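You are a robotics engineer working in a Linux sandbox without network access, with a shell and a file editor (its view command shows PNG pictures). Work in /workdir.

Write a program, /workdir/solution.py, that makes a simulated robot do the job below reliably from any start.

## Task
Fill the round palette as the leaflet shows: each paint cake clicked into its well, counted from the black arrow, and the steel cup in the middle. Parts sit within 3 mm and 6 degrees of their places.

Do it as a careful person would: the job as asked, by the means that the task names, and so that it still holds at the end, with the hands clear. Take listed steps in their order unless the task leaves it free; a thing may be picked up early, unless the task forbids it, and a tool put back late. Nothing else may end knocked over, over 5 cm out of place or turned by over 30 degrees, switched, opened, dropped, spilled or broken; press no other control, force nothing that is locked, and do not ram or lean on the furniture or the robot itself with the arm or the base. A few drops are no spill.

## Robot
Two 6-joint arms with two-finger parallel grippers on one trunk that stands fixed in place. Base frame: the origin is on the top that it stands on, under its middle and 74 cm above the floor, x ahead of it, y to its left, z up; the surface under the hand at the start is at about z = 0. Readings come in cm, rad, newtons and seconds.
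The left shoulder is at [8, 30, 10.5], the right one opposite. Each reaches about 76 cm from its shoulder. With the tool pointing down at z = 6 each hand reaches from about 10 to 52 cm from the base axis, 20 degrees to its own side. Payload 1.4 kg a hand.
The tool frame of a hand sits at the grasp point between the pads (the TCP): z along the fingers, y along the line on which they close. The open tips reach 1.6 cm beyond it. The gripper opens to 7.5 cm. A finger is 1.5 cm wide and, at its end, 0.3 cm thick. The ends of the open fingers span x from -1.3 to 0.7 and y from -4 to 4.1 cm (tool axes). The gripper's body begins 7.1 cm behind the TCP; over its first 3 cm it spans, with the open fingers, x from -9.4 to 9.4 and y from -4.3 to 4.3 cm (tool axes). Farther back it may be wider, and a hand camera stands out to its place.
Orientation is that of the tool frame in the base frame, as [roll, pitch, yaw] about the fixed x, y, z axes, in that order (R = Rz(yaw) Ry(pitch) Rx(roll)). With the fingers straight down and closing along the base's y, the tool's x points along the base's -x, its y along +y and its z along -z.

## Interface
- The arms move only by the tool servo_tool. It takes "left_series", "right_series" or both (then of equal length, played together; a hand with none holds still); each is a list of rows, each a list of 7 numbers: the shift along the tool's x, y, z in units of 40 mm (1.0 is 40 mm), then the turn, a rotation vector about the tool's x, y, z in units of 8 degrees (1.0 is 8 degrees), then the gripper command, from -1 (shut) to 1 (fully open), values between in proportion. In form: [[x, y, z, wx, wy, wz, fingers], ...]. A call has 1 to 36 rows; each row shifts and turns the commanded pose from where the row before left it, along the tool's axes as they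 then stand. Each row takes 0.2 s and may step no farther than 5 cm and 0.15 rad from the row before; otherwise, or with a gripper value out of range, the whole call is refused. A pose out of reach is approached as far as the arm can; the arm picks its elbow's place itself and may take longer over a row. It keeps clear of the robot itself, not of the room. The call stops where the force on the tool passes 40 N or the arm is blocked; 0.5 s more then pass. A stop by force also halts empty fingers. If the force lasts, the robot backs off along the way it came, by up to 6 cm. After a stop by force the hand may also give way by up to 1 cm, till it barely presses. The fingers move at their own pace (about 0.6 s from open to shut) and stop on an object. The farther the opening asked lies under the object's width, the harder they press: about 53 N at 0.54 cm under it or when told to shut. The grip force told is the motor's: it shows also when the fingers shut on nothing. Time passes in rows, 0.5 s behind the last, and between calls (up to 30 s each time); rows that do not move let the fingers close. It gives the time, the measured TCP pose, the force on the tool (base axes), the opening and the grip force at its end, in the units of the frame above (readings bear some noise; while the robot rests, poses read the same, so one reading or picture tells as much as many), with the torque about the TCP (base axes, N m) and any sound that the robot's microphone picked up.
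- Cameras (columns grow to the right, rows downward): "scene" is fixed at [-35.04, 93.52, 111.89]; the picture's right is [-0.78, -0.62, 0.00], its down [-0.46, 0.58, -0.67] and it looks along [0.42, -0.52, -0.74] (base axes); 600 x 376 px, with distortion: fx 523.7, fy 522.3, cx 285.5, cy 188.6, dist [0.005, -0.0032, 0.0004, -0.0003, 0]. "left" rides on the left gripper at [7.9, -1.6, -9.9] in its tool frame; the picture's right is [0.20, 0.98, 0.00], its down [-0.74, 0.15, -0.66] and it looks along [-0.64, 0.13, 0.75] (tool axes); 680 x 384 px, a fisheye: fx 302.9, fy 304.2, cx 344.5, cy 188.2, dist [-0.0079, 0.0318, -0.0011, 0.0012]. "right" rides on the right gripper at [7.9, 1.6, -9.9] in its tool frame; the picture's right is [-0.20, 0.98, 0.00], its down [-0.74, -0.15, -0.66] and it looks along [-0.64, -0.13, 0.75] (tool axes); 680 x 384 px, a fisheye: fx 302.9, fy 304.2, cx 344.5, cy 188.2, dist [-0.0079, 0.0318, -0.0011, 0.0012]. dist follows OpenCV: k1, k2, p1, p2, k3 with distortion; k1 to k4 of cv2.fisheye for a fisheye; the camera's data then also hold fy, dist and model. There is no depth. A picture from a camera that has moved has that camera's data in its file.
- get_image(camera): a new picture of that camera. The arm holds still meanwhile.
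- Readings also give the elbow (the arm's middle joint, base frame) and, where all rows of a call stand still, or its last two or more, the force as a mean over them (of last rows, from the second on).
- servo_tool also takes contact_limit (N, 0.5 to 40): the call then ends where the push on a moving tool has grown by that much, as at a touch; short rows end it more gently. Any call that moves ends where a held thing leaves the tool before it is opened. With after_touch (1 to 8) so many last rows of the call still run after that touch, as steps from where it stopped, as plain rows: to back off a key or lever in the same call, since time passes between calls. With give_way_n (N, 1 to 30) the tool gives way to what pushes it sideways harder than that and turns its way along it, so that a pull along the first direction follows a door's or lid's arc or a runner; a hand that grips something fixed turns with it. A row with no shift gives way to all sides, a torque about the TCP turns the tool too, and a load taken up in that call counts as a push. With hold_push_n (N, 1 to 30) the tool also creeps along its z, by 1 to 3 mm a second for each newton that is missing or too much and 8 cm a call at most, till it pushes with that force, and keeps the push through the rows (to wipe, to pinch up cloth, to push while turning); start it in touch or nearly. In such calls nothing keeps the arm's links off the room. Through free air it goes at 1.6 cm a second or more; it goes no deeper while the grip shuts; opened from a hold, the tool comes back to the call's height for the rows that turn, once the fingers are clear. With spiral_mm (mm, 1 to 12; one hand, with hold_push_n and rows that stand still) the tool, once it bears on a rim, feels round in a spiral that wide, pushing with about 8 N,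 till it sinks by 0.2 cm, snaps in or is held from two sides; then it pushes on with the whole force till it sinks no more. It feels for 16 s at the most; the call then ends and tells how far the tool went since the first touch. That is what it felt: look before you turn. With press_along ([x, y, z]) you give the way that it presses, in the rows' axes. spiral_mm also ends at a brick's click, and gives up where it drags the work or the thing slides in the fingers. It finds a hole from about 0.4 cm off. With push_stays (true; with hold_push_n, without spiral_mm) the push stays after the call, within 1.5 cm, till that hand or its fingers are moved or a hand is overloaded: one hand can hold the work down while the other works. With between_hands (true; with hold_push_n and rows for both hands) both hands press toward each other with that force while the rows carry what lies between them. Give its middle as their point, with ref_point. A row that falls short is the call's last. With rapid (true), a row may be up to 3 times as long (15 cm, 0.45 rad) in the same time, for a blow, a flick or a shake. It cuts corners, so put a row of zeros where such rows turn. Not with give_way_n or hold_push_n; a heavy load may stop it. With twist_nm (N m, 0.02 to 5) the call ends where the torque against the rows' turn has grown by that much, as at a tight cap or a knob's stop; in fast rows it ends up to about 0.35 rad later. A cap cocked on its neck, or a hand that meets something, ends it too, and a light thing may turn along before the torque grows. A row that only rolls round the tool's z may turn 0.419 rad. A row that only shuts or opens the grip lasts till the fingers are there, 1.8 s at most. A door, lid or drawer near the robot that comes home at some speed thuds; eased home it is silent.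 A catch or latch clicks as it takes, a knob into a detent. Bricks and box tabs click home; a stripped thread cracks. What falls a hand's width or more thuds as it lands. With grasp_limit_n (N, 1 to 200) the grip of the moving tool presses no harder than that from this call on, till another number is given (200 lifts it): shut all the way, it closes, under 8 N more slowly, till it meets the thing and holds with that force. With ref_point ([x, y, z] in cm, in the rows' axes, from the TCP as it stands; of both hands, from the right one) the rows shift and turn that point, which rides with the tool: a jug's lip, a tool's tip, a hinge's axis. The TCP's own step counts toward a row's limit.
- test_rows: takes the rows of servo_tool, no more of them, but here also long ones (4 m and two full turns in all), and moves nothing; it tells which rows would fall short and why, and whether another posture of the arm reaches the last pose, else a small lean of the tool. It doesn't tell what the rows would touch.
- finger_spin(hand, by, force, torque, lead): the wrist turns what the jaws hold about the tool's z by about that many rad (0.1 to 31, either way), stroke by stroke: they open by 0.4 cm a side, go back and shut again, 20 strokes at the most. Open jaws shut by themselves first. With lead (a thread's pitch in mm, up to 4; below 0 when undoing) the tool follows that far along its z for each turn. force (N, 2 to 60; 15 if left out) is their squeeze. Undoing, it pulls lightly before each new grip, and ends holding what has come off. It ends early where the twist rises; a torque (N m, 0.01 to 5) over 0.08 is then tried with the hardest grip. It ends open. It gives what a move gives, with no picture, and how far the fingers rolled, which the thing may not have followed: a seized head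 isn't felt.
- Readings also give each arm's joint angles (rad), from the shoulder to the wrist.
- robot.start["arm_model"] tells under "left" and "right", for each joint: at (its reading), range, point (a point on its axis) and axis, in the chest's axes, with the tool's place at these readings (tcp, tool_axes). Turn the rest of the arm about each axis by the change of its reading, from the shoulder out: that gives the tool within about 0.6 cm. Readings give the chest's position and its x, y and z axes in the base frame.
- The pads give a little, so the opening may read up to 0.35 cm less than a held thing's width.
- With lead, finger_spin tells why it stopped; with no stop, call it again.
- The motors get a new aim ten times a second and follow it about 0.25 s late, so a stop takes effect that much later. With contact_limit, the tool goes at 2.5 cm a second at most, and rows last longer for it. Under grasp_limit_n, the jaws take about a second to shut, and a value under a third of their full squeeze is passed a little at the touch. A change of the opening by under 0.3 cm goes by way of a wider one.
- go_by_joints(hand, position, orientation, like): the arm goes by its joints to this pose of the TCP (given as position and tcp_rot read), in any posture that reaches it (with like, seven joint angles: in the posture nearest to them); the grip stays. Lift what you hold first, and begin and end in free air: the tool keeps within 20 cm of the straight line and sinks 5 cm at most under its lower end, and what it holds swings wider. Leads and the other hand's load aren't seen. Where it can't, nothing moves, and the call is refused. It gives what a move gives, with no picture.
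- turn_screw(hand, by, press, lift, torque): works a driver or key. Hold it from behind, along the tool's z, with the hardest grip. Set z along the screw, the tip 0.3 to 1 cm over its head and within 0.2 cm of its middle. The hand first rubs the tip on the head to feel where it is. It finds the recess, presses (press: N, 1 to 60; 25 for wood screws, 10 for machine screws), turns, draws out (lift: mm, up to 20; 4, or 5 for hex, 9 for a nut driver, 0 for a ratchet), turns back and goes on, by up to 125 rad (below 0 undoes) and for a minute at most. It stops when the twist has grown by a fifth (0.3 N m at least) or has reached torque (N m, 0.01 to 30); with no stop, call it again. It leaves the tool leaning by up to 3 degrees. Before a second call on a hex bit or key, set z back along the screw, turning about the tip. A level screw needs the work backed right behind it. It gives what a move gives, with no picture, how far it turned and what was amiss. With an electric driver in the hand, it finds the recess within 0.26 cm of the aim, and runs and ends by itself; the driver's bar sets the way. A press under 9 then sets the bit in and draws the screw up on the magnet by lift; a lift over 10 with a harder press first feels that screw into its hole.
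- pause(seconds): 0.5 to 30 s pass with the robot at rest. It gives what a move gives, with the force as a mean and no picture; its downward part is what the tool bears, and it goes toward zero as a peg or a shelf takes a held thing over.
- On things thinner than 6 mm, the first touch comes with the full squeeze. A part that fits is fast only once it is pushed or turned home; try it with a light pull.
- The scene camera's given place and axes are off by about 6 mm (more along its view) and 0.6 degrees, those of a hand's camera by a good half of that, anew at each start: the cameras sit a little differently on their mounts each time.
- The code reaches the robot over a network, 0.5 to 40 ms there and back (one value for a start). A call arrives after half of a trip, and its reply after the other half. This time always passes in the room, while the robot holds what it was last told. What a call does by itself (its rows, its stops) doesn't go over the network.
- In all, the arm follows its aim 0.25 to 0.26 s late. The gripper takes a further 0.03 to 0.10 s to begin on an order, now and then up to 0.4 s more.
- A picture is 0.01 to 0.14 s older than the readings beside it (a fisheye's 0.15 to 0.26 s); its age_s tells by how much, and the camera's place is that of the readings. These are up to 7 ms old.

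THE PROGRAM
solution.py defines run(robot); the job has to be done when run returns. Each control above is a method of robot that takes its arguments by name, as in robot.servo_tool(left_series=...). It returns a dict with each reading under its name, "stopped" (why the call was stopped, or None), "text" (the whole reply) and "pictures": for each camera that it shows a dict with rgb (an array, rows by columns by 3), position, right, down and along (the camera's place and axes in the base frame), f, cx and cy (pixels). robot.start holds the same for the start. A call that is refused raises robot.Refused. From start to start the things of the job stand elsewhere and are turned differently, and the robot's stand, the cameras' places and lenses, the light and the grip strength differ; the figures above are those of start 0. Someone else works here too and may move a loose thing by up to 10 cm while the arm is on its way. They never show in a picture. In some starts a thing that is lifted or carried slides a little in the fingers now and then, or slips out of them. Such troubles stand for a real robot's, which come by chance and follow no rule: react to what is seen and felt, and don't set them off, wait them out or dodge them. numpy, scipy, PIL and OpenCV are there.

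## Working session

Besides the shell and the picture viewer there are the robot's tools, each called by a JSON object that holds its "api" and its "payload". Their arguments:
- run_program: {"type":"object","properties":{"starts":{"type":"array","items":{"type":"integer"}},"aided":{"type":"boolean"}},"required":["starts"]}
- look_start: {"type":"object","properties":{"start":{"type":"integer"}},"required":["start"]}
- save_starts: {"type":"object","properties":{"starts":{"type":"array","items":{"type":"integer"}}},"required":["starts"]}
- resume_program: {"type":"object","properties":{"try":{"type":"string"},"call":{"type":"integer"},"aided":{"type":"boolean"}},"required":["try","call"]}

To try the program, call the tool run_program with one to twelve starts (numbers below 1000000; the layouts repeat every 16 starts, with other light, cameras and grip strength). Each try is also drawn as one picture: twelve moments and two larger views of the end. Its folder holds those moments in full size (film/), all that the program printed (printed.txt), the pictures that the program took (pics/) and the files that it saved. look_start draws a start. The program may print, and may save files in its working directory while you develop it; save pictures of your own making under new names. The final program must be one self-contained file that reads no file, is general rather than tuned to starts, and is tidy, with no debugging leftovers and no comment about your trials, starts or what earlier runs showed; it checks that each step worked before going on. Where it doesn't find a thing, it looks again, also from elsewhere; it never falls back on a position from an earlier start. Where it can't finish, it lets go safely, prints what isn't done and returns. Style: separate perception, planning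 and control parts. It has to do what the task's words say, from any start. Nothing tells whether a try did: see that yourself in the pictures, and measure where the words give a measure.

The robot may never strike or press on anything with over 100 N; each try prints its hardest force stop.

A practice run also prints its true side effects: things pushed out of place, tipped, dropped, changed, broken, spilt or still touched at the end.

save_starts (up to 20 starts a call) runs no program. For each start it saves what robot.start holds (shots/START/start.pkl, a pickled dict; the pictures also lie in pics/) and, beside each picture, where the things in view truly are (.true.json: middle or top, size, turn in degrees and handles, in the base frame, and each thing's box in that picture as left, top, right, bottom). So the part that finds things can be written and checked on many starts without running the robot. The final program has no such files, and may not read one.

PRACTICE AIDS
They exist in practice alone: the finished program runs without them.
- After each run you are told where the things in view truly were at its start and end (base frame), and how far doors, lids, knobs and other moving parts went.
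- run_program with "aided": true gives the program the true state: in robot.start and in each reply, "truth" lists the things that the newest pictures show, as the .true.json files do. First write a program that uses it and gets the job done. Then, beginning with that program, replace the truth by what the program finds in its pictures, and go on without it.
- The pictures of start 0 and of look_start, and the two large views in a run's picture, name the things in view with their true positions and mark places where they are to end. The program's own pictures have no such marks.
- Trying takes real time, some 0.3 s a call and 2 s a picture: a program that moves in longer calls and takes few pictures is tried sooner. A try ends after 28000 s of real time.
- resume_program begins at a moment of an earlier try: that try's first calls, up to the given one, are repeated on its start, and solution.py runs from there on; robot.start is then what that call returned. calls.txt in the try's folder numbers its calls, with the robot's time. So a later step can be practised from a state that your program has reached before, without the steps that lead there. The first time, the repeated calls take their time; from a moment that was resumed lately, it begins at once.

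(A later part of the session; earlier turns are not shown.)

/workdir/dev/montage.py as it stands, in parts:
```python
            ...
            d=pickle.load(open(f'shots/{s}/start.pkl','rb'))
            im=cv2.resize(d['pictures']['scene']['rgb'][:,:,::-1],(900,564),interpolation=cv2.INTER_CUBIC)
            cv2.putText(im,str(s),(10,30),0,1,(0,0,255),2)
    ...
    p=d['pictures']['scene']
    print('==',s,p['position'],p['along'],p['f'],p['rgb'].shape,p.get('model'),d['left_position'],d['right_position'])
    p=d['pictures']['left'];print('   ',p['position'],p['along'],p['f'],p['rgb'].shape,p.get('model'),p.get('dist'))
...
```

View /workdir/out/scenes0.png

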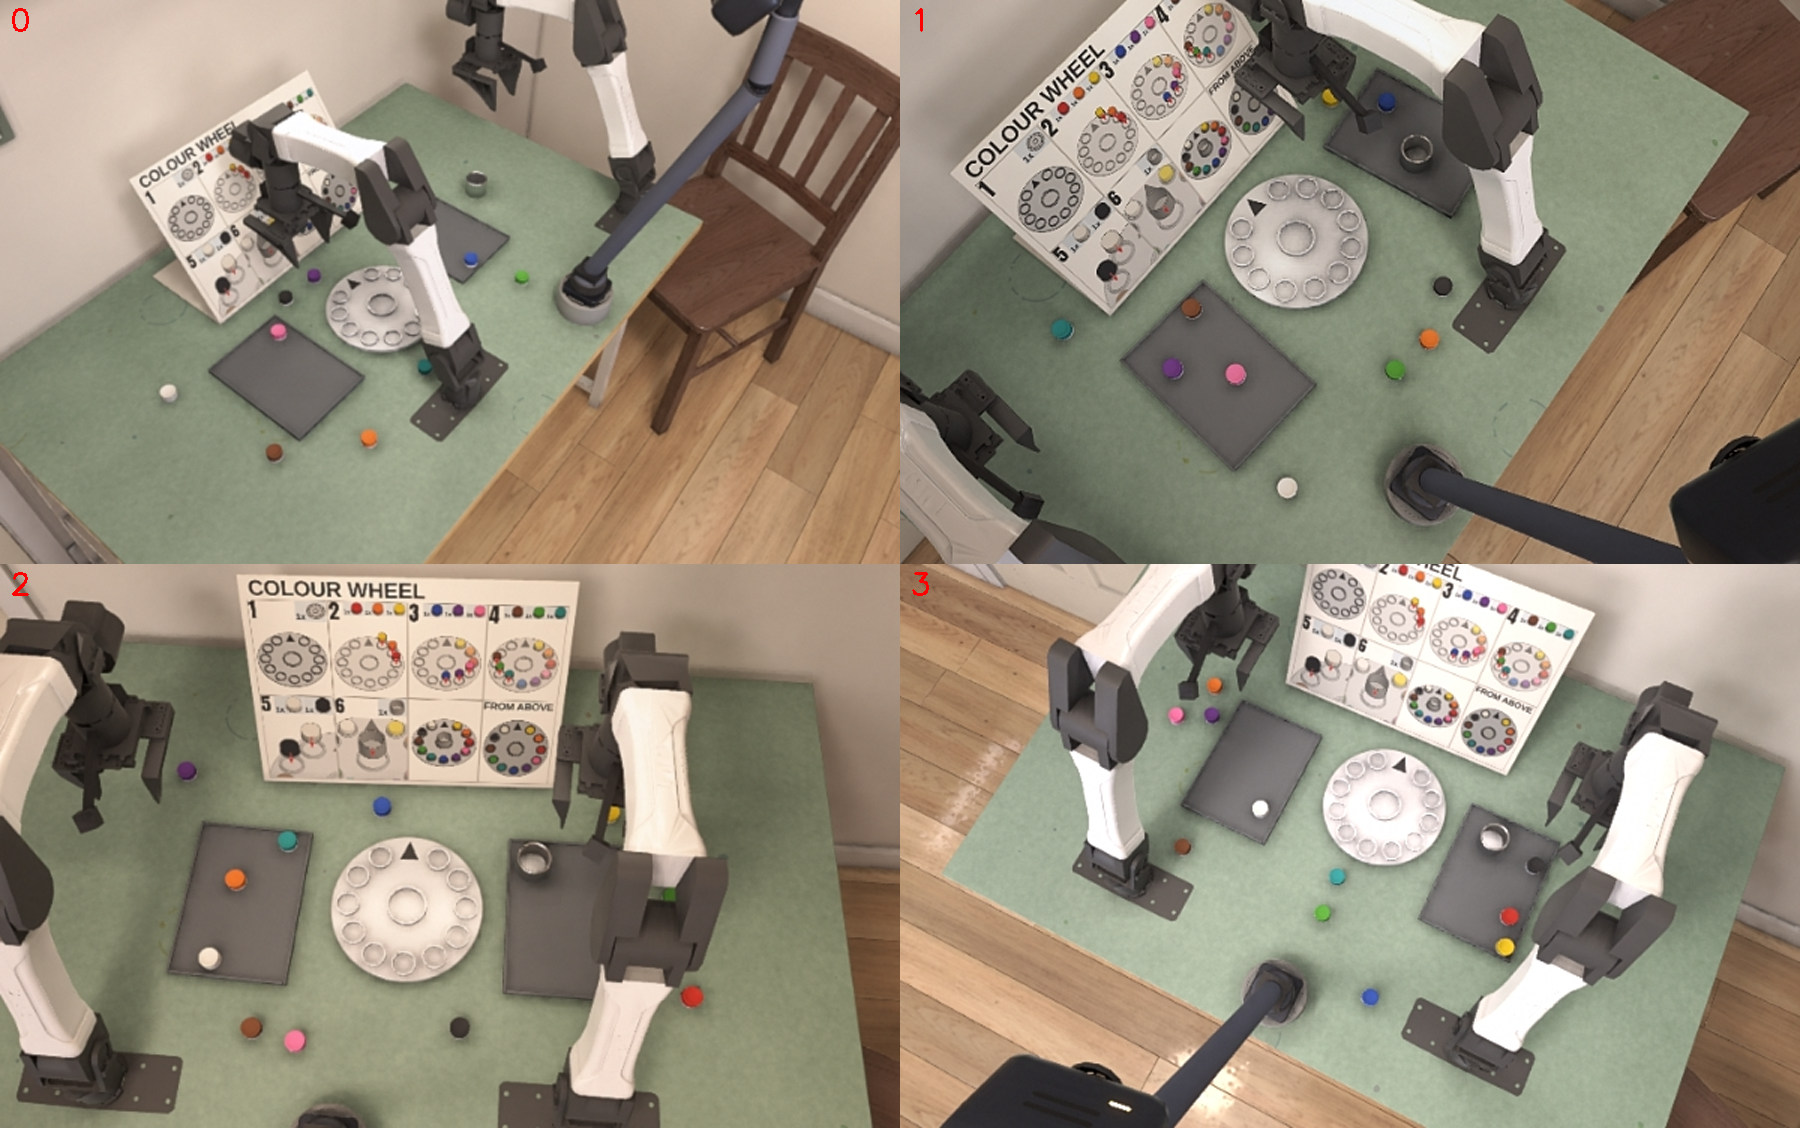

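View /workdir/out/scenes1.png

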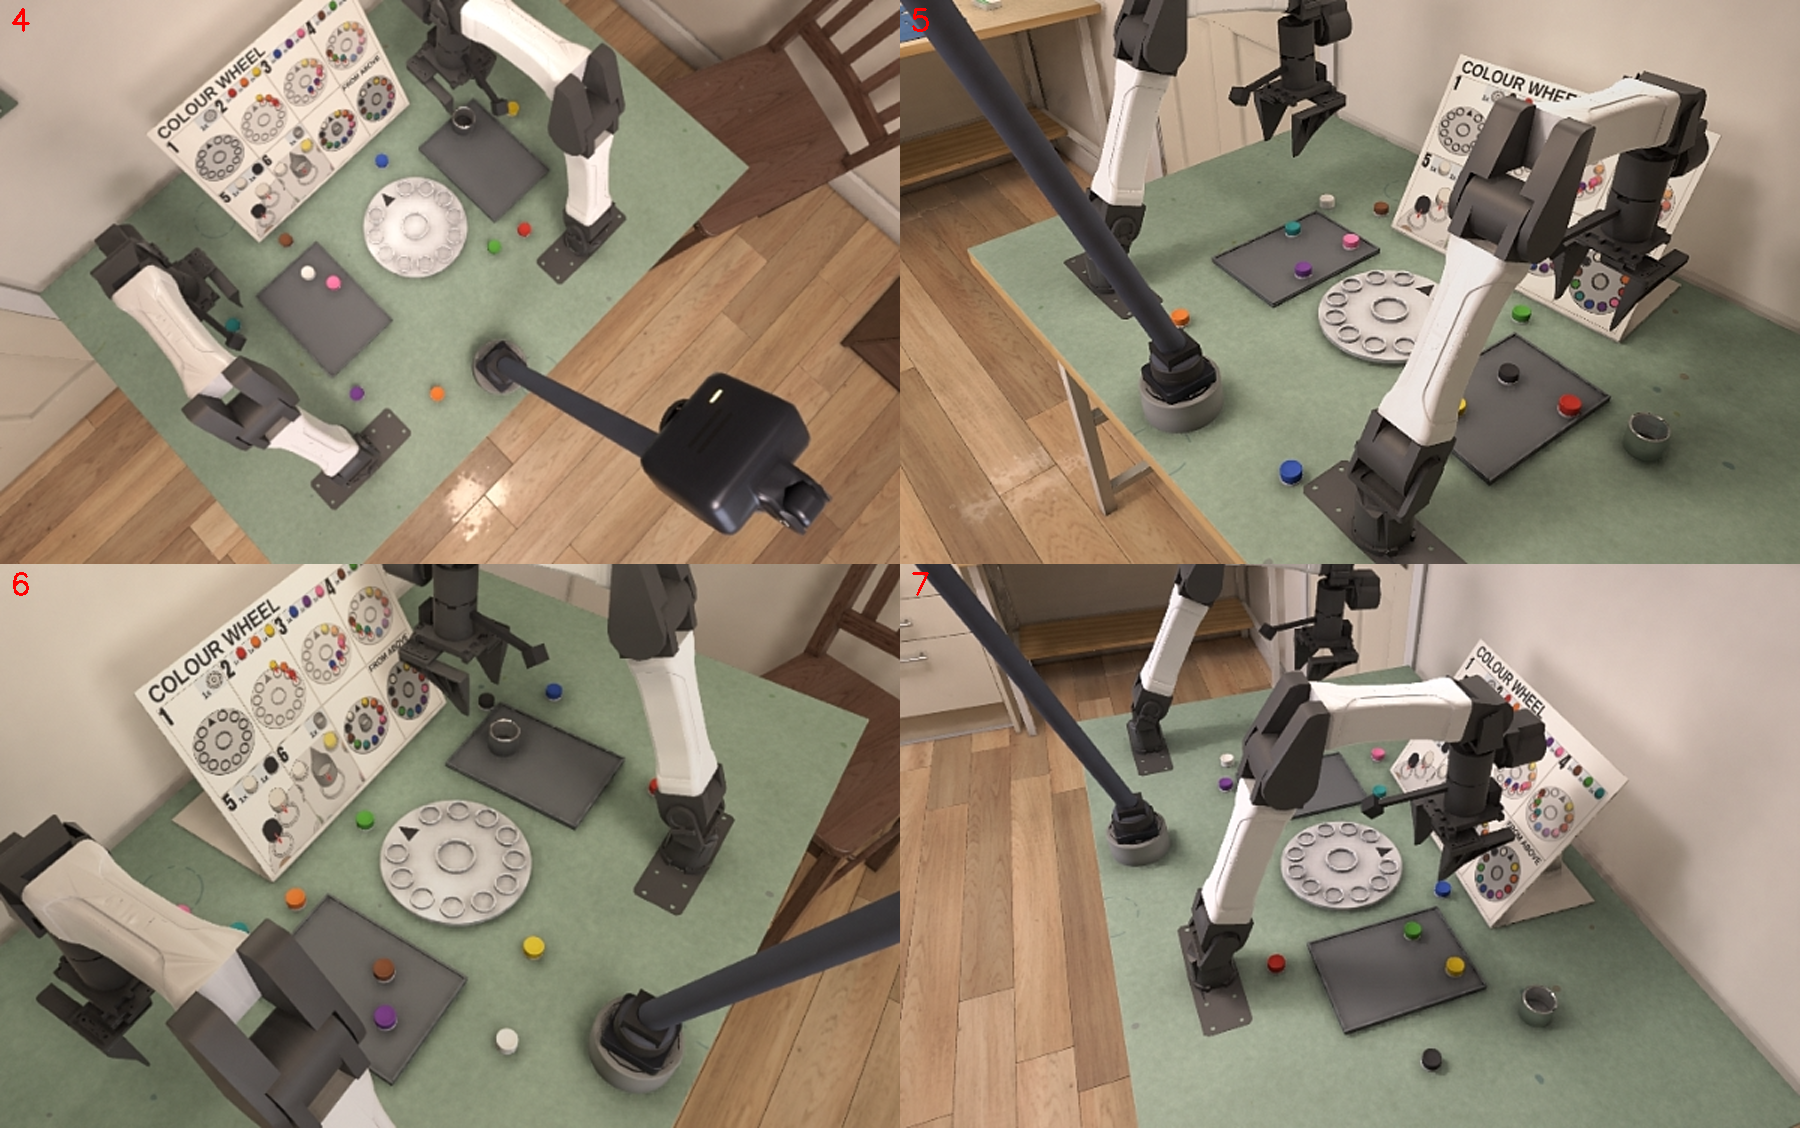

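View /workdir/out/scenes2.png

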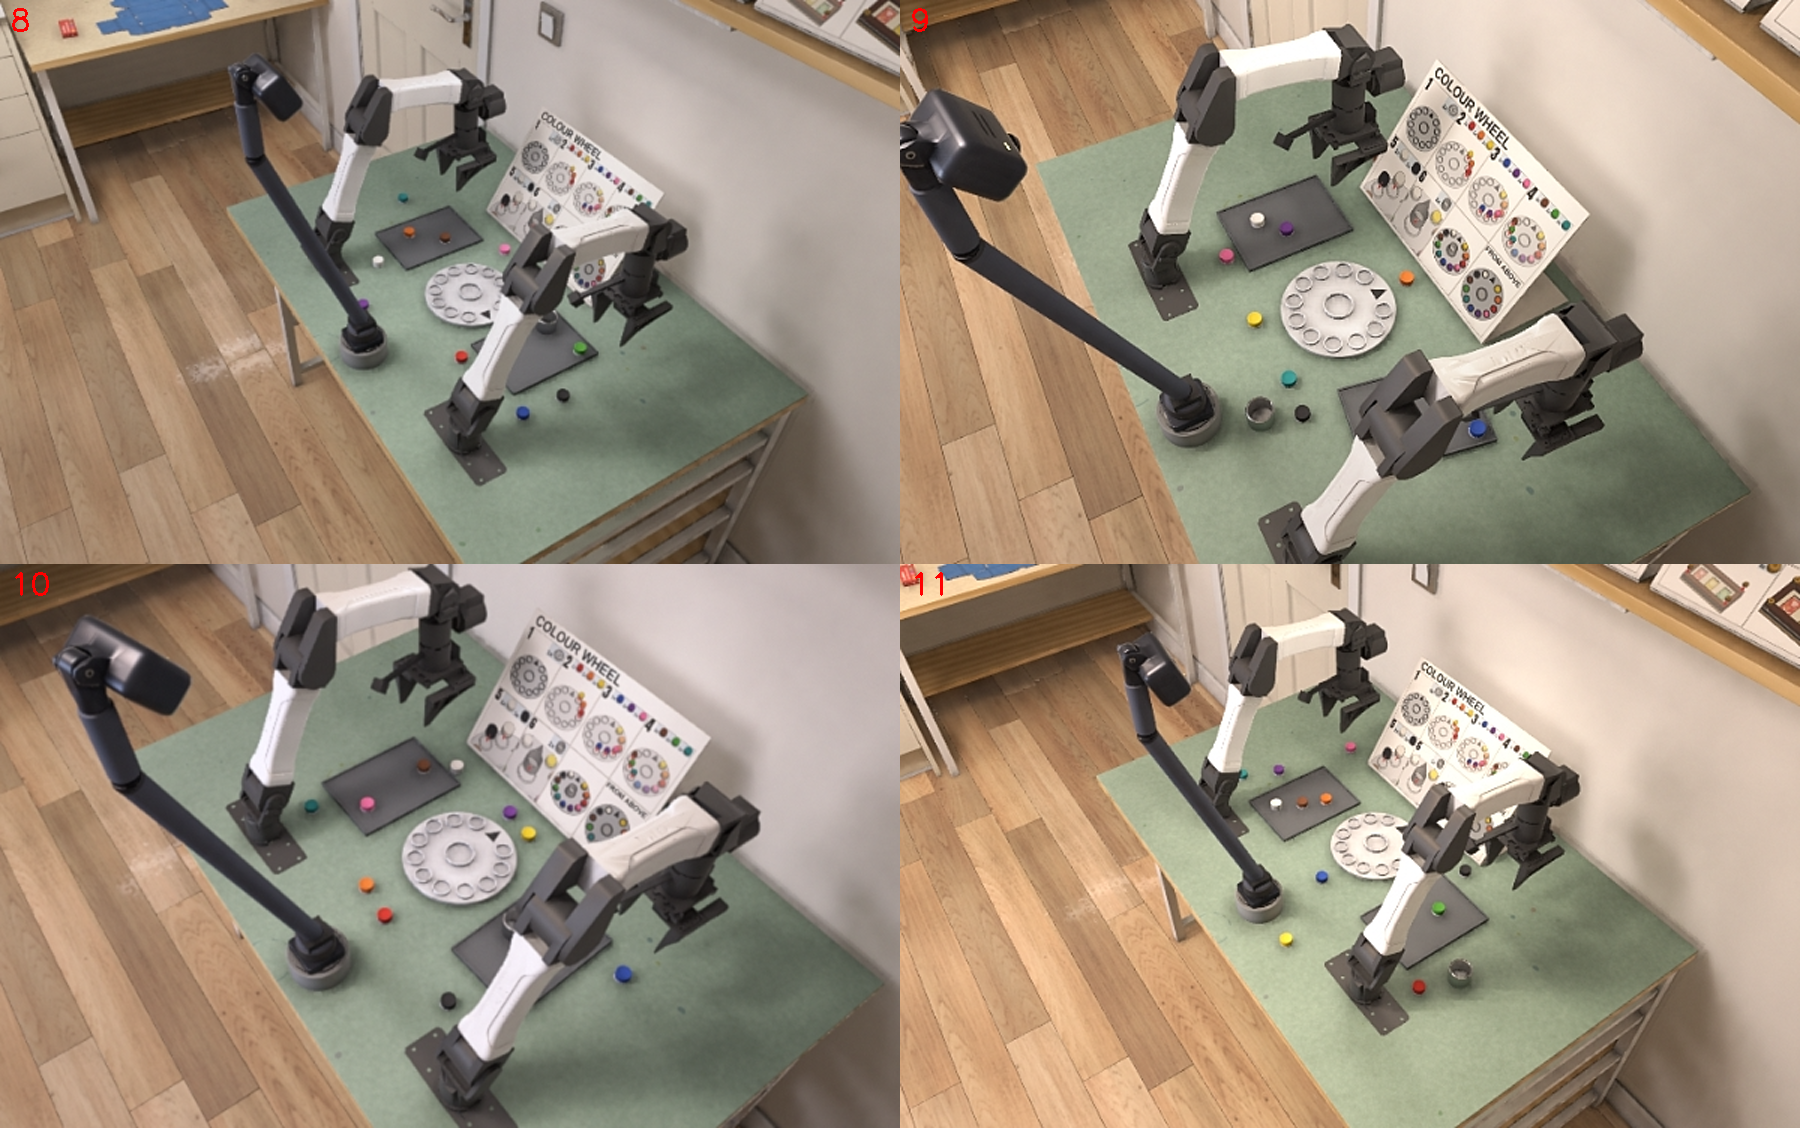

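View /workdir/out/scenes3.png

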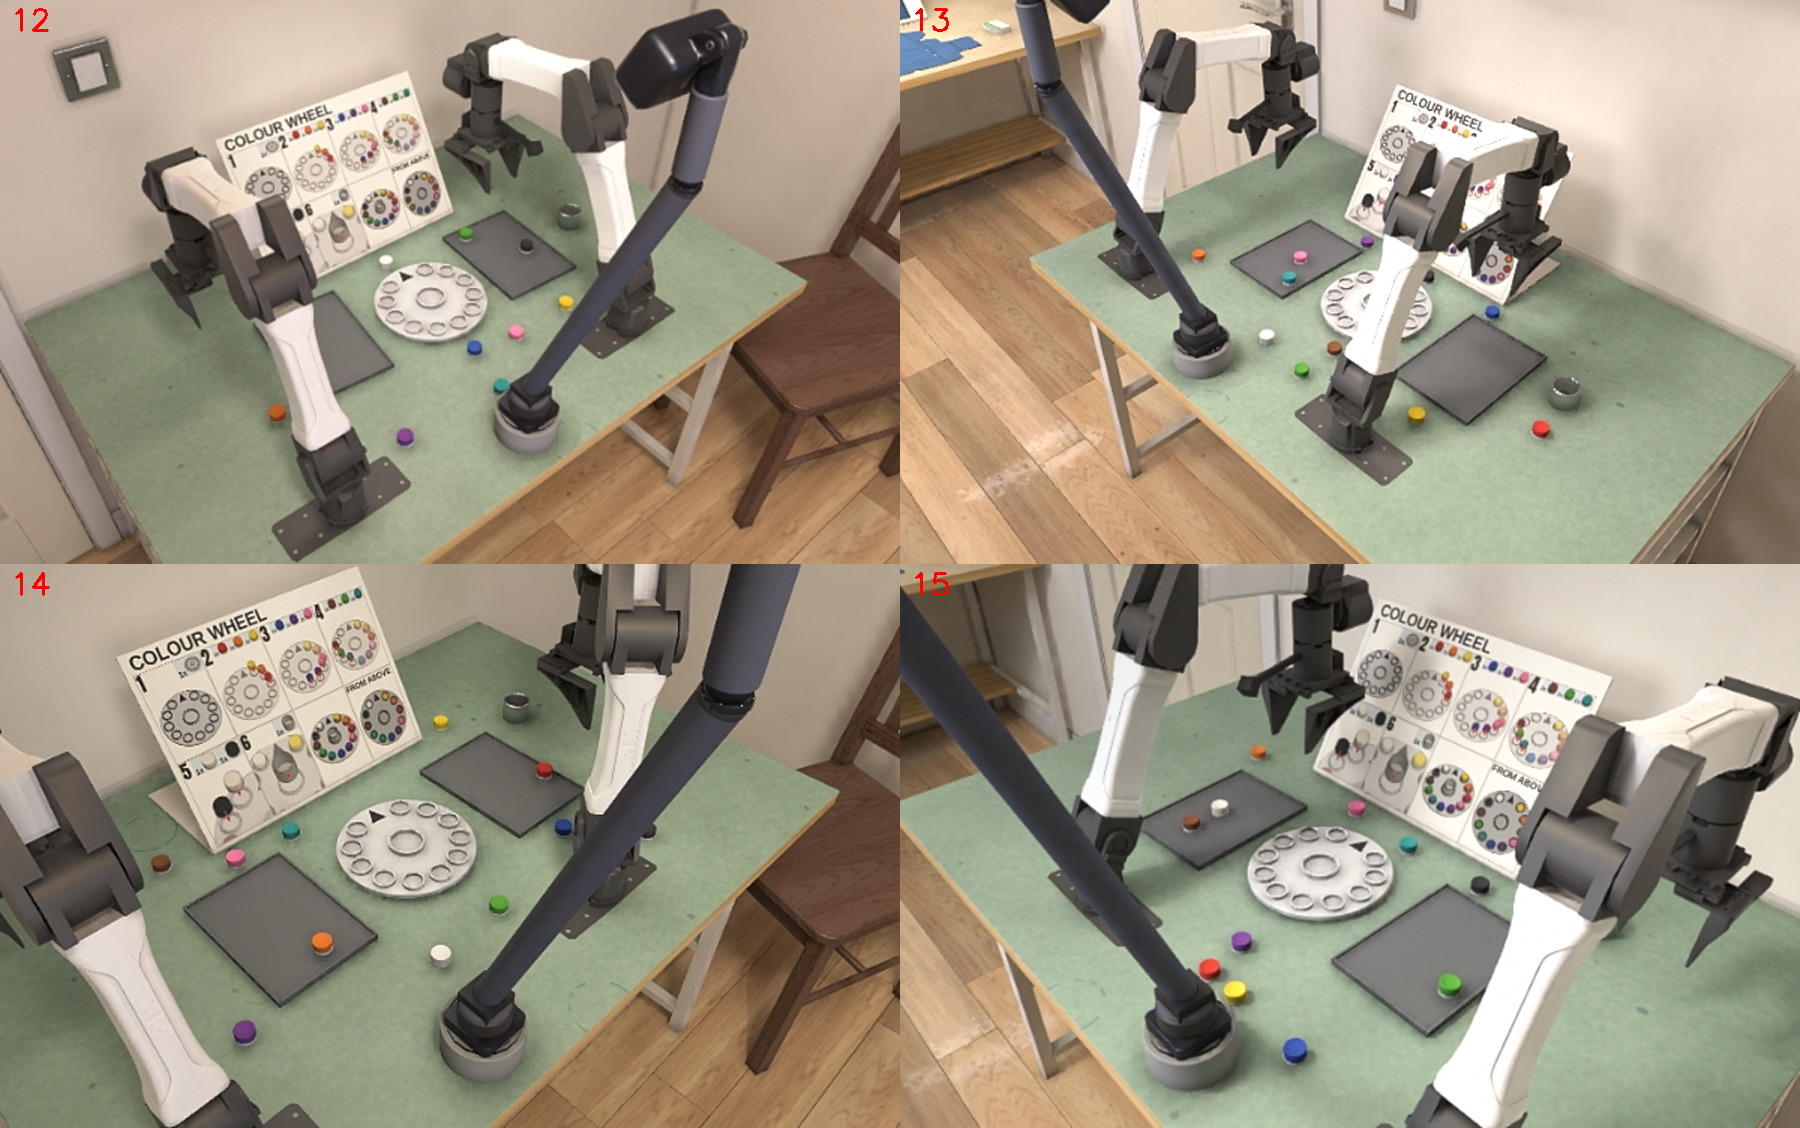

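```bash
cd /workdir; cat > dev/common.py <<'E'
import pickle, json, numpy as np, cv2
def start(s): return pickle.load(open(f'/workdir/shots/{s}/start.pkl','rb'))
def truth(s):
    out={}
    for c in ('scene','left','right'):
        for x in json.load(open(f'/workdir/shots/{s}/pics/000_{c}.true.json'))['things']:
            out.setdefault(x['name'].replace(' paint cake',''),x)
    return out
E
cat > dev/m2.py <<'E'
import sys; sys.path.insert(0,'dev')
from common import *
for s in range(12,20):
    t=truth(s)
    p=start(s)['pictures']['scene']
    print('==',s,p['position'],p['along'],p['f'])
    print('   ',' | '.join(f"{n} {x['centre']}"+(f" {x.get('yaw')}" if len(n)>7 else '') for n,x in t.items()))
ims=[]
for s,c in ((0,'left'),(1,'right'),(7,'right'),(6,'right')):
    ims.append(cv2.resize(start(s)['pictures'][c]['rgb'][::-1,::-1,::-1],None,fx=1.4,fy=1.4,interpolation=cv2.INTER_CUBIC))
cv2.imwrite('out/hands.png',np.vstack([np.hstack(ims[:2]),np.hstack(ims[2:])]))
# map of all cakes
im=np.full((800,1500,3),255,np.uint8)
P=lambda x,y:(int(750-y*10),int(700-x*10))
for s in range(16):
    t=truth(s)
    for n,x in t.items():
        c=x['centre']
        if len(n)<=7 or 'cup' in n:
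            cv2.circle(im,P(c[0],c[1]),13 if len(n)<=7 else 23,(0,0,0),1); cv2.putText(im,str(s),(P(c[0],c[1])[0]-8,P(c[0],c[1])[1]+5),0,.4,(0,0,200),1)
        if 'palette' in n: cv2.circle(im,P(c[0],c[1]),8,(255,0,0),-1)
for y in (30,-30): cv2.circle(im,P(6,y),35,(0,128,0),2)
cv2.circle(im,P(0,0),45,(0,128,0),2)
cv2.imwrite('out/map.png',im)
E
python3 dev/m2.py
```

```text
== 12 [-50.96  58.82  98.58] [ 0.594  -0.4603 -0.6598] 523.7
    round palette [31.5, -6.0, 1.0] -90.0 | steel water cup [32.9, -43.1, 1.8] 8.0 | yellow [15.6, -24.7, 0.9] | orange [25.7, 29.2, 0.9] | pink [15.7, -12.4, 0.9] | purple [9.6, 16.2, 0.9] | blue [17.3, -4.3, 0.9] | teal [8.0, -2.1, 0.9] | green [41.7, -22.9, 1.5] | black [31.7, -30.0, 1.5] | white [45.1, -5.8, 0.9] | second cake board [33.3, -26.7, 0.5] -93.0 | first cake board [34.6, 15.4, 0.5] -96.0 | colour wheel leaflet [59.5, -5.7, 13.3] -89.0 | light switch rocker [73.6, 30.0, 40.3] None
== 13 [-53.48 -86.92  93.61] [ 0.551   0.5775 -0.6023] 523.7
    round palette [31.5, -11.0, 1.0] -90.0 | steel water cup [36.0, -48.3, 1.8] 20.0 | yellow [15.9, -34.6, 0.9] | orange [17.0, 24.4, 0.9] | red [27.6, -49.7, 0.9] | pink [30.8, 9.2, 1.5] | purple [44.9, 4.3, 0.9] | blue [45.1, -27.3, 0.9] | teal [24.7, 5.6, 1.5] | green [9.7, -14.4, 0.9] | brown [17.4, -14.4, 0.9] | black [45.0, -12.0, 0.9] | white [10.9, -4.0, 0.9] | second cake board [31.5, -33.0, 0.5] -90.0 | first cake board [31.5, 11.0, 0.5] -90.0 | colour wheel leaflet [58.4, -6.1, 13.3] -90.0
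== 14 [-31.45  39.45  79.58] [ 0.5215 -0.5084 -0.6852] 523.7
    round palette [30.5, -16.2, 1.0] -96.0 | steel water cup [42.6, -54.0, 1.8] 155.0 | yellow [49.6, -42.1, 0.9] | orange [23.9, 4.6, 1.5] | red [27.6, -44.0, 1.5] | pink [45.4, 3.5, 0.9] | purple [20.0, 19.2, 0.9] | blue [17.0, -35.8, 0.9] | teal [44.7, -5.8, 0.9] | green [13.1, -17.1, 0.9] | brown [51.9, 11.7, 0.9] | black [7.9, -44.4, 0.9] | white [12.2, -5.3, 0.9] | second cake board [31.5, -38.0, 0.5] -90.0 | first cake board [31.5, 6.0, 0.5] -90.0
== 15 [-26.46 -50.81  69.73] [ 0.545   0.5875 -0.5982] 523.7
    round palette [31.5, 14.0, 1.0] -90.0 | steel water cup [50.4, -18.7, 1.8] -32.0 | yellow [8.3, 3.3, 0.9] | orange [45.7, 45.8, 0.9] | red [8.3, 8.4, 0.9] | pink [46.1, 21.5, 0.9] | purple [14.1, 9.7, 0.9] | blue [8.0, -7.9, 0.9] | teal [44.9, 9.4, 0.9] | green [27.3, -13.3, 1.5] | brown [24.2, 35.1, 1.5] | black [45.3, -3.6, 0.9] | white [29.9, 35.5, 1.5] | first cake board [29.7, 34.9, 0.5] -87.0 | colour wheel leaflet [59.7, 15.2, 13.3] -89.0 | second cake board [31.5, -8.0, 0.5] -90.0
== 16 [-27.93  94.29  53.91] [ 0.5129 -0.7146 -0.4758] 516.9
    round palette [28.4, 24.4, 1.0] -95.0 | steel water cup [34.6, -13.5, 1.8] -100.0 | yellow [52.5, -6.6, 0.9] | orange [11.8, 46.9, 0.9] | red [34.8, 6.7, 1.5] | pink [38.5, 40.9, 1.5] | purple [43.5, 26.7, 0.9] | teal [13.6, 30.2, 0.9] | green [12.3, 2.1, 0.9] | brown [21.8, 58.2, 0.9] | black [43.8, 33.9, 0.9] | white [43.8, 61.3, 0.9] | colour wheel leaflet [58.5, 24.7, 13.3] -90.0 | first cake board [31.5, 46.0, 0.5] -90.0 | second cake board [31.5, 2.0, 0.5] -90.0
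== 17 [-45.46  64.33  98.16] [ 0.5326 -0.5512 -0.6423] 523.7
    round palette [34.2, -16.9, 1.0] -93.0 | steel water cup [28.3, -37.7, 2.4] 18.0 | yellow [44.4, -38.4, 0.9] | orange [10.6, -16.5, 0.9] | pink [28.4, 3.6, 1.5] | purple [35.7, 8.1, 1.5] | blue [37.0, -42.6, 1.5] | teal [51.5, 13.3, 0.9] | green [11.7, -10.1, 0.9] | brown [39.2, 0.2, 1.5] | black [13.5, -23.9, 0.9] | white [13.7, 10.9, 0.9] | second cake board [30.4, -40.2, 0.5] -84.0 | colour wheel leaflet [57.3, -13.3, 13.3] -90.0 | first cake board [30.7, 4.8, 0.5] -95.0
== 18 [-2.72 32.56 91.41] [ 0.2892 -0.4219 -0.8593] 523.7
    round palette [31.2, -6.6, 1.0] -88.0 | steel water cup [38.4, -23.3, 2.4] 134.0 | yellow [47.4, -34.2, 0.9] | orange [33.2, 17.1, 1.5] | red [21.7, -44.4, 0.9] | pink [12.3, 6.0, 0.9] | purple [49.6, 27.2, 0.9] | blue [46.0, -1.8, 0.9] | teal [39.4, 10.8, 1.5] | green [35.2, -42.5, 0.9] | brown [13.6, 11.8, 0.9] | black [15.5, -14.7, 0.9] | white [22.1, 18.6, 1.5] | second cake board [31.5, -28.0, 0.5] -90.0 | first cake board [30.7, 16.0, 0.5] -92.0 | colour wheel leaflet [59.7, -4.7, 13.3] -87.0
== 19 [-26.39 -73.95 100.16] [ 0.4043  0.6023 -0.6883] 523.7
    round palette [35.4, -2.1, 1.0] -87.0 | steel water cup [37.4, -20.5, 2.4] -119.0 | yellow [22.3, -29.1, 1.5] | orange [42.5, 34.4, 0.9] | red [27.1, -27.9, 1.5] | pink [34.5, 37.6, 0.9] | purple [37.3, 32.1, 0.9] | blue [5.9, -13.4, 0.9] | teal [20.9, -0.3, 0.9] | green [14.5, -0.9, 0.9] | brown [14.2, 24.8, 0.9] | black [36.7, -28.5, 1.5] | white [25.6, 16.2, 1.5] | second cake board [31.5, -23.0, 0.5] -90.0 | first cake board [31.5, 21.0, 0.5] -90.0 | colour wheel leaflet [58.9, 2.7, 13.3] -89.0
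```

View /workdir/out/hands.png

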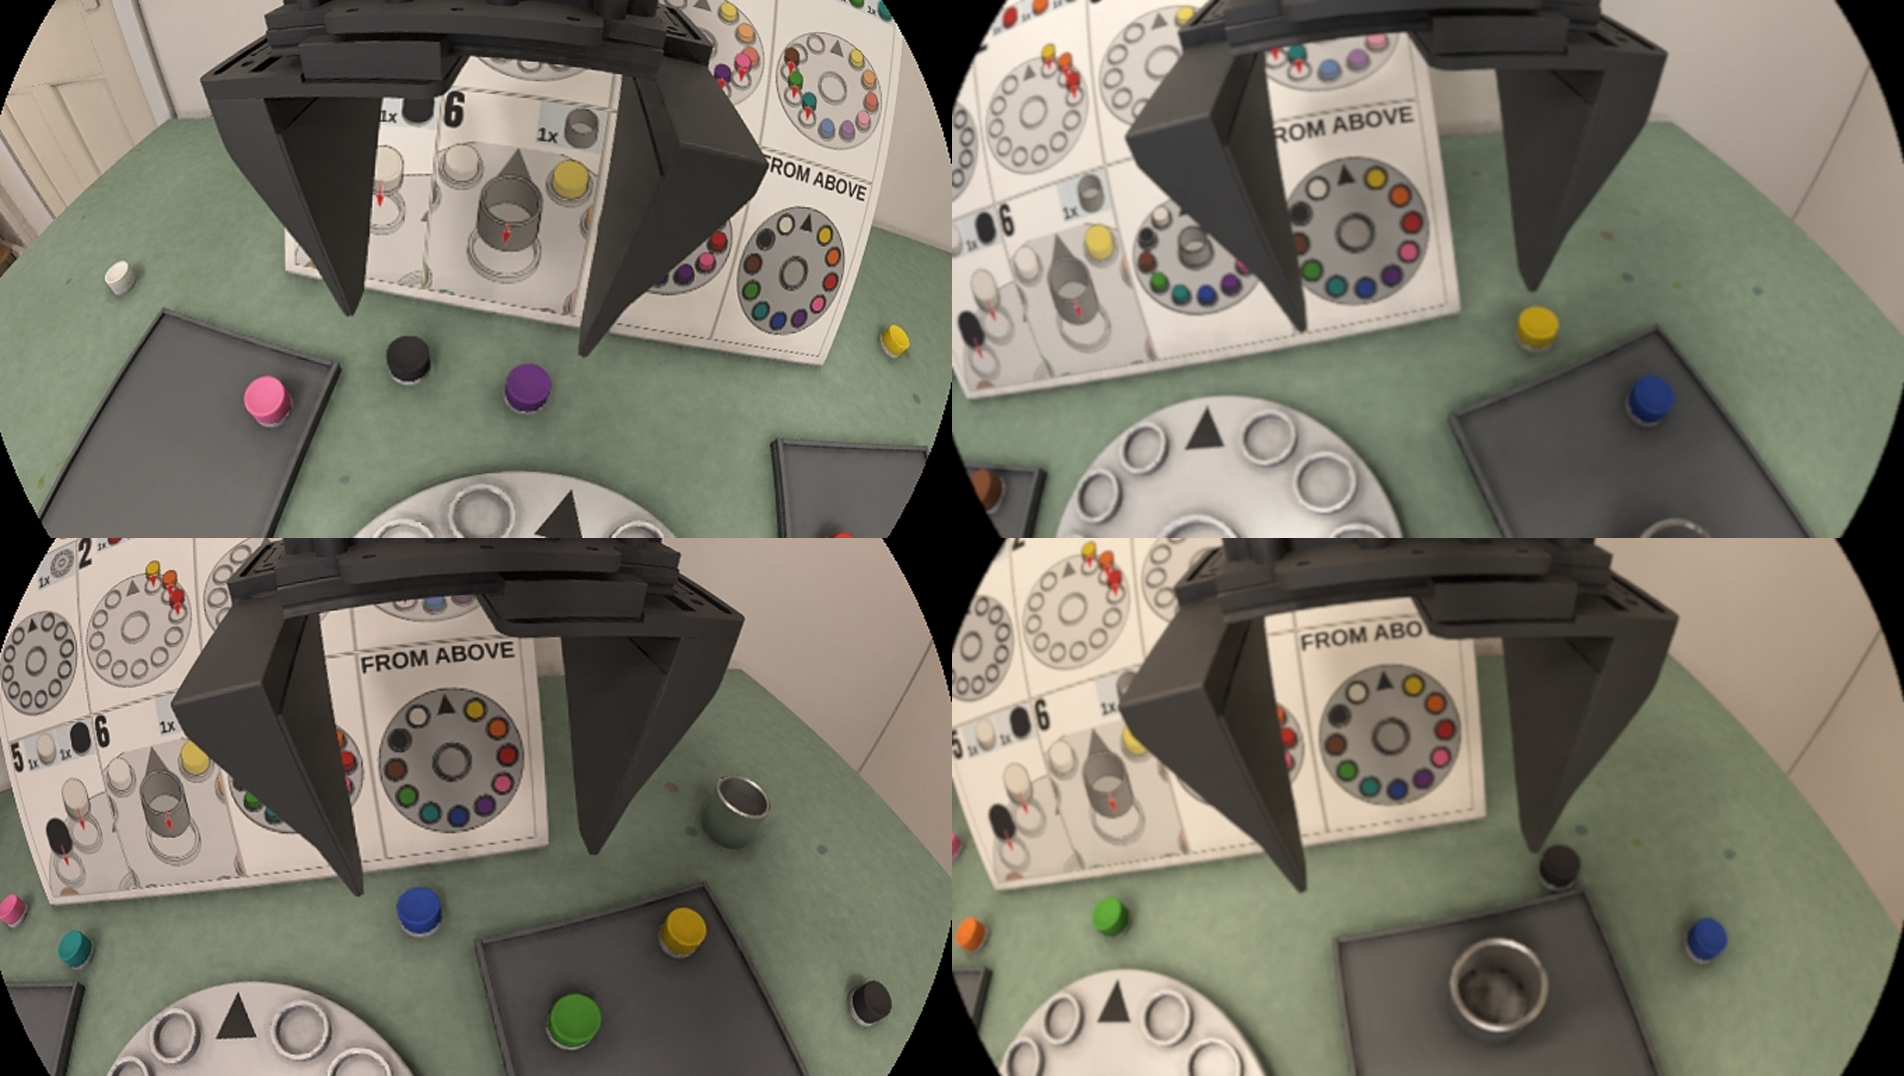

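View /workdir/out/map.png

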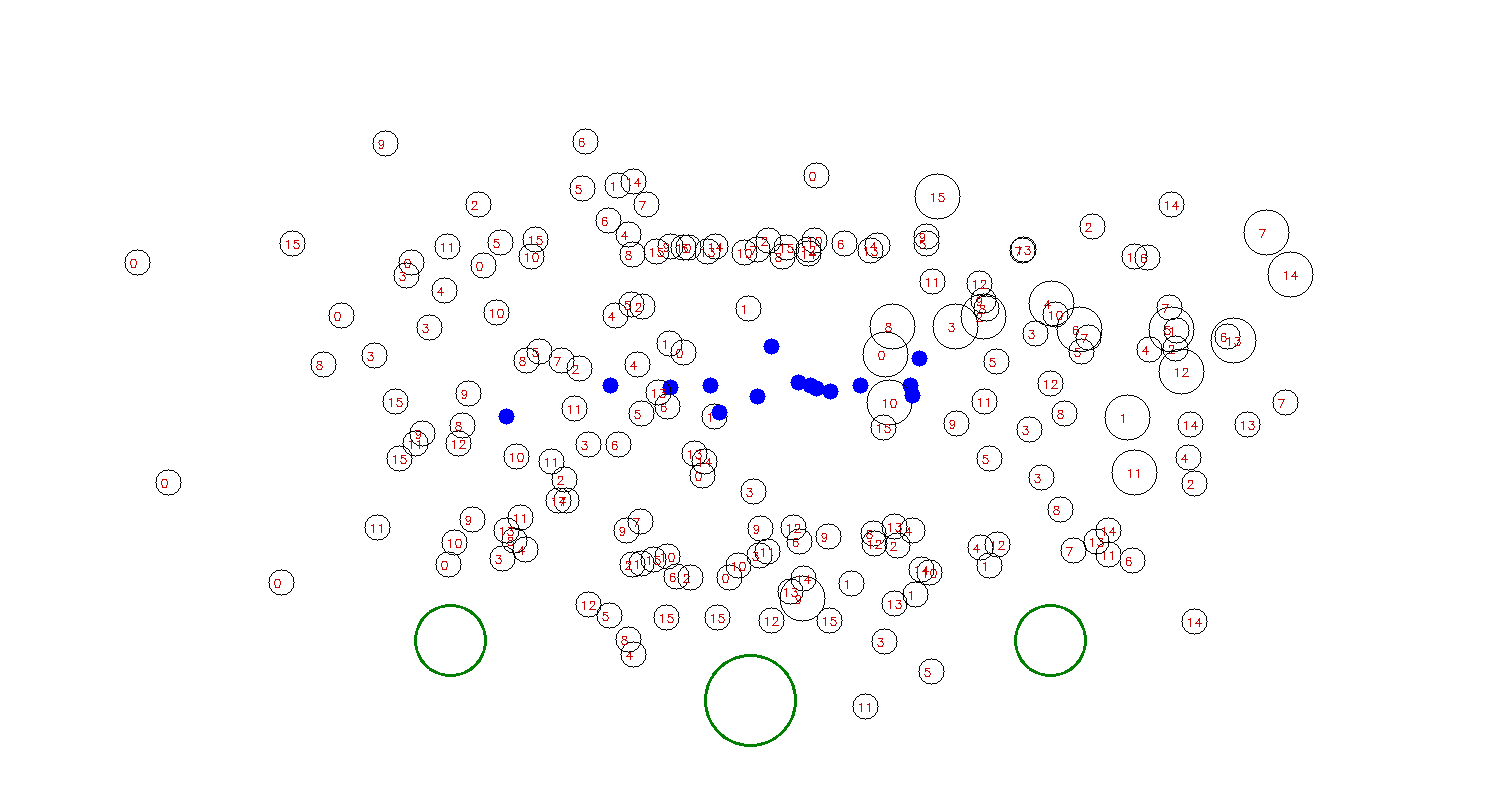

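```bash
cd /workdir; mkdir -p exp; cat > exp/base.py <<'E'
import pickle, time
import numpy as np, cv2
from scipy.spatial.transform import Rotation as Rot

class Rec:
    def __init__(s, robot):
        s.r=robot; s.log=[('start',{},robot.start)]; s.start=robot.start; s.Refused=robot.Refused; s.last=robot.start
    def __getattr__(s,n):
        f=getattr(s.r,n)
        def g(**k):
            out=f(**k); s.log.append((n,k,out))
            if 'left_position' in out: s.last=out
            return out
        return g
    def note(s,**k): s.log.append(('note',k,{}))
    def save(s): pickle.dump(s.log,open('log.pkl','wb'))

def pose(rep,h): return np.array(rep[h+'_position'],float), Rot.from_euler('xyz',rep[h+'_tcp_rot']).as_matrix()
def down(yaw,tilt=0.):
    return Rot.from_euler('z',yaw).as_matrix()@Rot.from_euler('y',-tilt).as_matrix()@np.diag([-1.,1,-1])
def rows(p0,R0,p1,R1,g,step=2.5,ang=0.12,nmin=1):
    rv=Rot.from_matrix(R0.T@R1).as_rotvec()
    n=max(nmin,int(np.ceil(max(np.linalg.norm(p1-p0)/step,np.linalg.norm(rv)/ang))))
    out=[];R=R0
    for i in range(n):
        out.append([*(R.T@(p1-p0)/n/4),*(np.degrees(rv/n)/8),g]); R=R@Rot.from_rotvec(rv/n).as_matrix()
    return [[float(x) for x in r] for r in out]
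def tr(rep,name):
    t=rep['truth']; t=t['things'] if isinstance(t,dict) else t
    for x in t:
        if x['name'].startswith(name): return x
E
cat > exp/e1.py <<'E'
def run(robot):
    r=Rec(robot)
    try:
        pal=np.array(tr(r.start,'round')['centre'])
        h='right'; base=np.array([6,-30.])
        cp,cR=pose(r.start,h)
        def show(tag,rep):
            p,R=pose(rep,h); r.note(tag=tag,cp=cp,cR=cR)
            print(tag,'t',rep['t'],'cmd',cp.round(2),'err',(p-cp).round(2),np.degrees(Rot.from_matrix(R@cR.T).as_rotvec()).round(2),'F',rep[h+'_ft_force'],rep['stopped'])
        for i in range(3):
            rep=r.servo_tool(right_series=[[0,0,0,0,0,0,1]]); show('zero',rep)
        print(rep['text']); print(rep.keys(), rep['pictures'].keys())
        def go(p,R,g=1,tag='go',**k):
            nonlocal cp,cR
            rep=r.servo_tool(right_series=rows(cp,cR,p,R,g),**k); cp,cR=p,R; show(tag,rep); return rep
        az=np.arctan2(*(pal[:2]-base)[::-1])
        go(pal+[0,0,9],down(az)); rep=r.get_image(camera='right'); print(rep['text'],rep.keys())
        for i in range(2):
            rep=r.servo_tool(right_series=[[0,0,0,0,0,0,1]]); show('zero',rep)
        for ax in range(3):
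            for sgn in (1,1,1,1,-1,-1,-1,-1):
                go(cp+np.eye(3)[ax]*0.15*sgn,cR,tag=f'small{ax}{sgn}')
        for dx,dy,z,yaw,tilt,g in [(0,0,5,0,0,1),(0,-8,5,0,0,0),(-8,0,5,0,0,-0.3),(6,0,5,0,.25,-1),(0,8,5,0,.25,1),(0,0,8,.8,0,1),(0,0,8,-.8,0,1),(0,0,12,0,0,1),(0,0,8,0,.5,1),(-8,-8,8,0,-.3,1),(-8,-8,12,0,0,1)]:
            p=pal+[dx,dy,z]; az=np.arctan2(*(p[:2]-base)[::-1])
            go(p,down(az+yaw,tilt),g); r.get_image(camera='right')
        r.get_image(camera='scene')
        rep=r.test_rows(right_series=rows(cp,cR,np.array([13.,-30,2]),down(0),1)); print(rep)
        rep=r.test_rows(right_series=rows(cp,cR,np.array([45.,10,2]),down(0),1)); print(rep['text'])
        rep=r.test_rows(right_series=rows(cp,cR,np.array([30.,-30,5]),down(0),1)); print(rep['text'])
        cp=np.array([20.,-50,12]);cR=down(-.9)
        rep=r.go_by_joints(hand='right',position=list(cp),orientation=list(Rot.from_matrix(cR).as_euler('xyz'))); show('joints',rep); print(rep['text'])
        rep=r.servo_tool(right_series=[[0,0,0,0,0,0,1]]); show('zero',rep)
    finally: r.save()
E
cat exp/base.py exp/e1.py > solution.py
```

```text
(no output)
```

{"api": "run_program", "payload": {"starts": [2], "aided": true}}

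```text
start 2: the program ran to its end; ended at 46 s after 59 calls; force stops 0; side effects: none; picture: runs/003_start2/film.png
truly, at the start (base frame, cm): round palette middle [31.2, -6.6, 1.0], turned -88.0 degrees; steel water cup middle [38.4, -23.3, 2.4], turned 134.0 degrees; yellow paint cake middle [47.4, -34.2, 0.9], turned -124.0 degrees; orange paint cake middle [33.2, 17.1, 1.5], turned -97.0 degrees; red paint cake middle [21.7, -44.4, 0.9], turned -27.0 degrees; pink paint cake middle [12.3, 6.0, 0.9], turned -132.0 degrees; purple paint cake middle [49.6, 27.2, 0.9], turned 138.0 degrees; blue paint cake middle [46.0, -1.8, 0.9], turned 5.0 degrees; teal paint cake middle [39.4, 10.8, 1.5], turned 141.0 degrees; green paint cake middle [35.2, -42.5, 0.9], turned -57.0 degrees; brown paint cake middle [13.6, 11.8, 0.9], turned 68.0 degrees; black paint cake middle [15.5, -14.7, 0.9], turned -37.0 degrees; white paint cake middle [22.1, 18.6, 1.5], turned -108.0 degrees; second cake board middle [31.5, -28.0, 0.5], turned -90.0 degrees; first cake board middle [30.7, 16.0, 0.5], turned -92.0 degrees; colour wheel leaflet middle [59.7, -4.7, 13.3], turned -87.0 degrees
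truly, at the end (base frame, cm): round palette middle [31.2, -6.6, 1.0], turned -88.0 degrees; steel water cup middle [38.4, -23.3, 2.4], turned 134.0 degrees; yellow paint cake middle [47.4, -34.2, 0.9], turned -124.0 degrees; orange paint cake middle [33.2, 17.1, 1.5], turned -97.0 degrees; red paint cake middle [21.7, -44.4, 0.9], turned -27.0 degrees; pink paint cake middle [12.3, 6.0, 0.9], turned -132.0 degrees; purple paint cake middle [49.6, 27.2, 0.9], turned 138.0 degrees; blue paint cake middle [46.0, -1.8, 0.9], turned 5.0 degrees; teal paint cake middle [39.4, 10.8, 1.5], turned 141.0 degrees; green paint cake middle [35.2, -42.5, 0.9], turned -57.0 degrees; brown paint cake middle [13.6, 11.8, 0.9], turned 68.0 degrees; black paint cake middle [15.5, -14.7, 0.9], turned -37.0 degrees; white paint cake middle [22.1, 18.6, 1.5], turned -108.0 degrees; first cake board middle [30.7, 16.0, 0.5], turned -92.0 degrees; second cake board middle [31.5, -28.0, 0.5], turned -90.0 degrees; colour wheel leaflet middle [59.7, -4.7, 13.3], turned -87.0 degrees
[2.6, 2.6, 1.7], 'yaw': 138.0, 'tilt': 0, 'foot_top_z': [0.0, 1.7]}, {'name': 'blue paint cake', 'centre': [46.0, -1.8, 0.9], 'size': [2.6, 2.6, 1.7], 'yaw': 5.0, 'tilt': 0, 'foot_top_z': [0.0, 1.7]}, {'name': 'teal paint cake', 'centre': [39.4, 10.8, 1.5], 'size': [2.6, 2.6, 1.7], 'yaw': 141.0, 'tilt': 0, 'foot_top_z': [0.6, 2.3]}, {'name': 'green paint cake', 'centre': [35.2, -42.5, 0.9], 'size': [2.6, 2.6, 1.7], 'yaw': -57.0, 'tilt': 0, 'foot_top_z': [0.0, 1.7]}, {'name': 'brown paint cake', 'centre': [13.6, 11.8, 0.9], 'size': [2.6, 2.6, 1.7], 'yaw': 68.0, 'tilt': 0, 'foot_top_z': [0.0, 1.7]}, {'name': 'black paint cake', 'centre': [15.5, -14.7, 0.9], 'size': [2.6, 2.6, 1.7], 'yaw': -37.0, 'tilt': 0, 'foot_top_z':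 [0.0, 1.7]}, {'name': 'white paint cake', 'centre': [22.1, 18.6, 1.5], 'size': [2.6, 2.6, 1.7], 'yaw': -108.0, 'tilt': 0, 'foot_top_z': [0.6, 2.3]}, {'name': 'second cake board', 'centre': [31.5, -28.0, 0.5], 'size': [16.0, 22.0, 1.0], 'yaw': -90.0, 'tilt': 0, 'foot_top_z': [0.0, 1.0]}, {'name': 'first cake board', 'centre': [30.7, 16.0, 0.5], 'size': [16.0, 22.0, 1.0], 'yaw': -92.0, 'tilt': 0, 'foot_top_z': [0.0, 1.0]}, {'name': 'colour wheel leaflet', 'centre': [59.7, -4.7, 13.3], 'size': [42.0, 19.3, 26.5], 'yaw': -87.0, 'tilt': 0, 'foot_top_z': [0.0, 26.5]}], 'pictures': {}}
right hand would fall short: row 10, 11, 12, 13, 14 (row 10: joint 4 at its end (1 is at the shoulder); short by 1.0 cm and 0.017 rad; no clear posture reaches the last pose from here; it does with the tool turned by [0.367, -0.367, 0.0] rad about the base axes)
every row is in reach
joints t 45.4 cmd [ 20. -50.  12.] err [-0.02 -0.06  0.01] [-0.55  0.05  0.08] F [0.4, 0.0, 0.3] None
t: 45.4
left_position: [39.85, 29.69, 13.19]
left_tcp_rot: [-3.136, 0.003, -3.138]
left_ft_force: [0.1, 0.3, -0.3]
left_ft_torque: [0.01, 0.03, -0.04]
left_grip_width: 7.5
left_finger_force: 0.0
left_joint angles: [0.005, 0.435, 0.0, 1.265, 1.438, 1.566, 0.009]
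left_elbow: [18.93, 29.8, 34.24]
right_position: [19.98, -50.06, 12.01]
right_tcp_rot: [-3.135, 0.007, 2.243]
right_ft_force: [0.4, 0.0, 0.3]
right_ft_torque: [-0.05, 0.01, 0.02]
right_grip_width: 7.49
right_finger_force: 0.0
right_joint angles: [-0.949, 0.056, 0.0, 1.787, 1.292, 1.576, -0.051]
right_elbow: [8.16, -32.6, 36.96]
chest position: [0.0, -0.0, 10.5]
chest axes: [[1.0, -0.0001, 0.0], [0.0001, 1.0, 0.0], [0.0, 0.0, 1.0]]
zero t 46.1 cmd [ 20. -50.  12.] err [-0.04 -0.05  0.  ] [-0.37  0.19  0.08] F [-2.4, 3.1, -1.7] None
```

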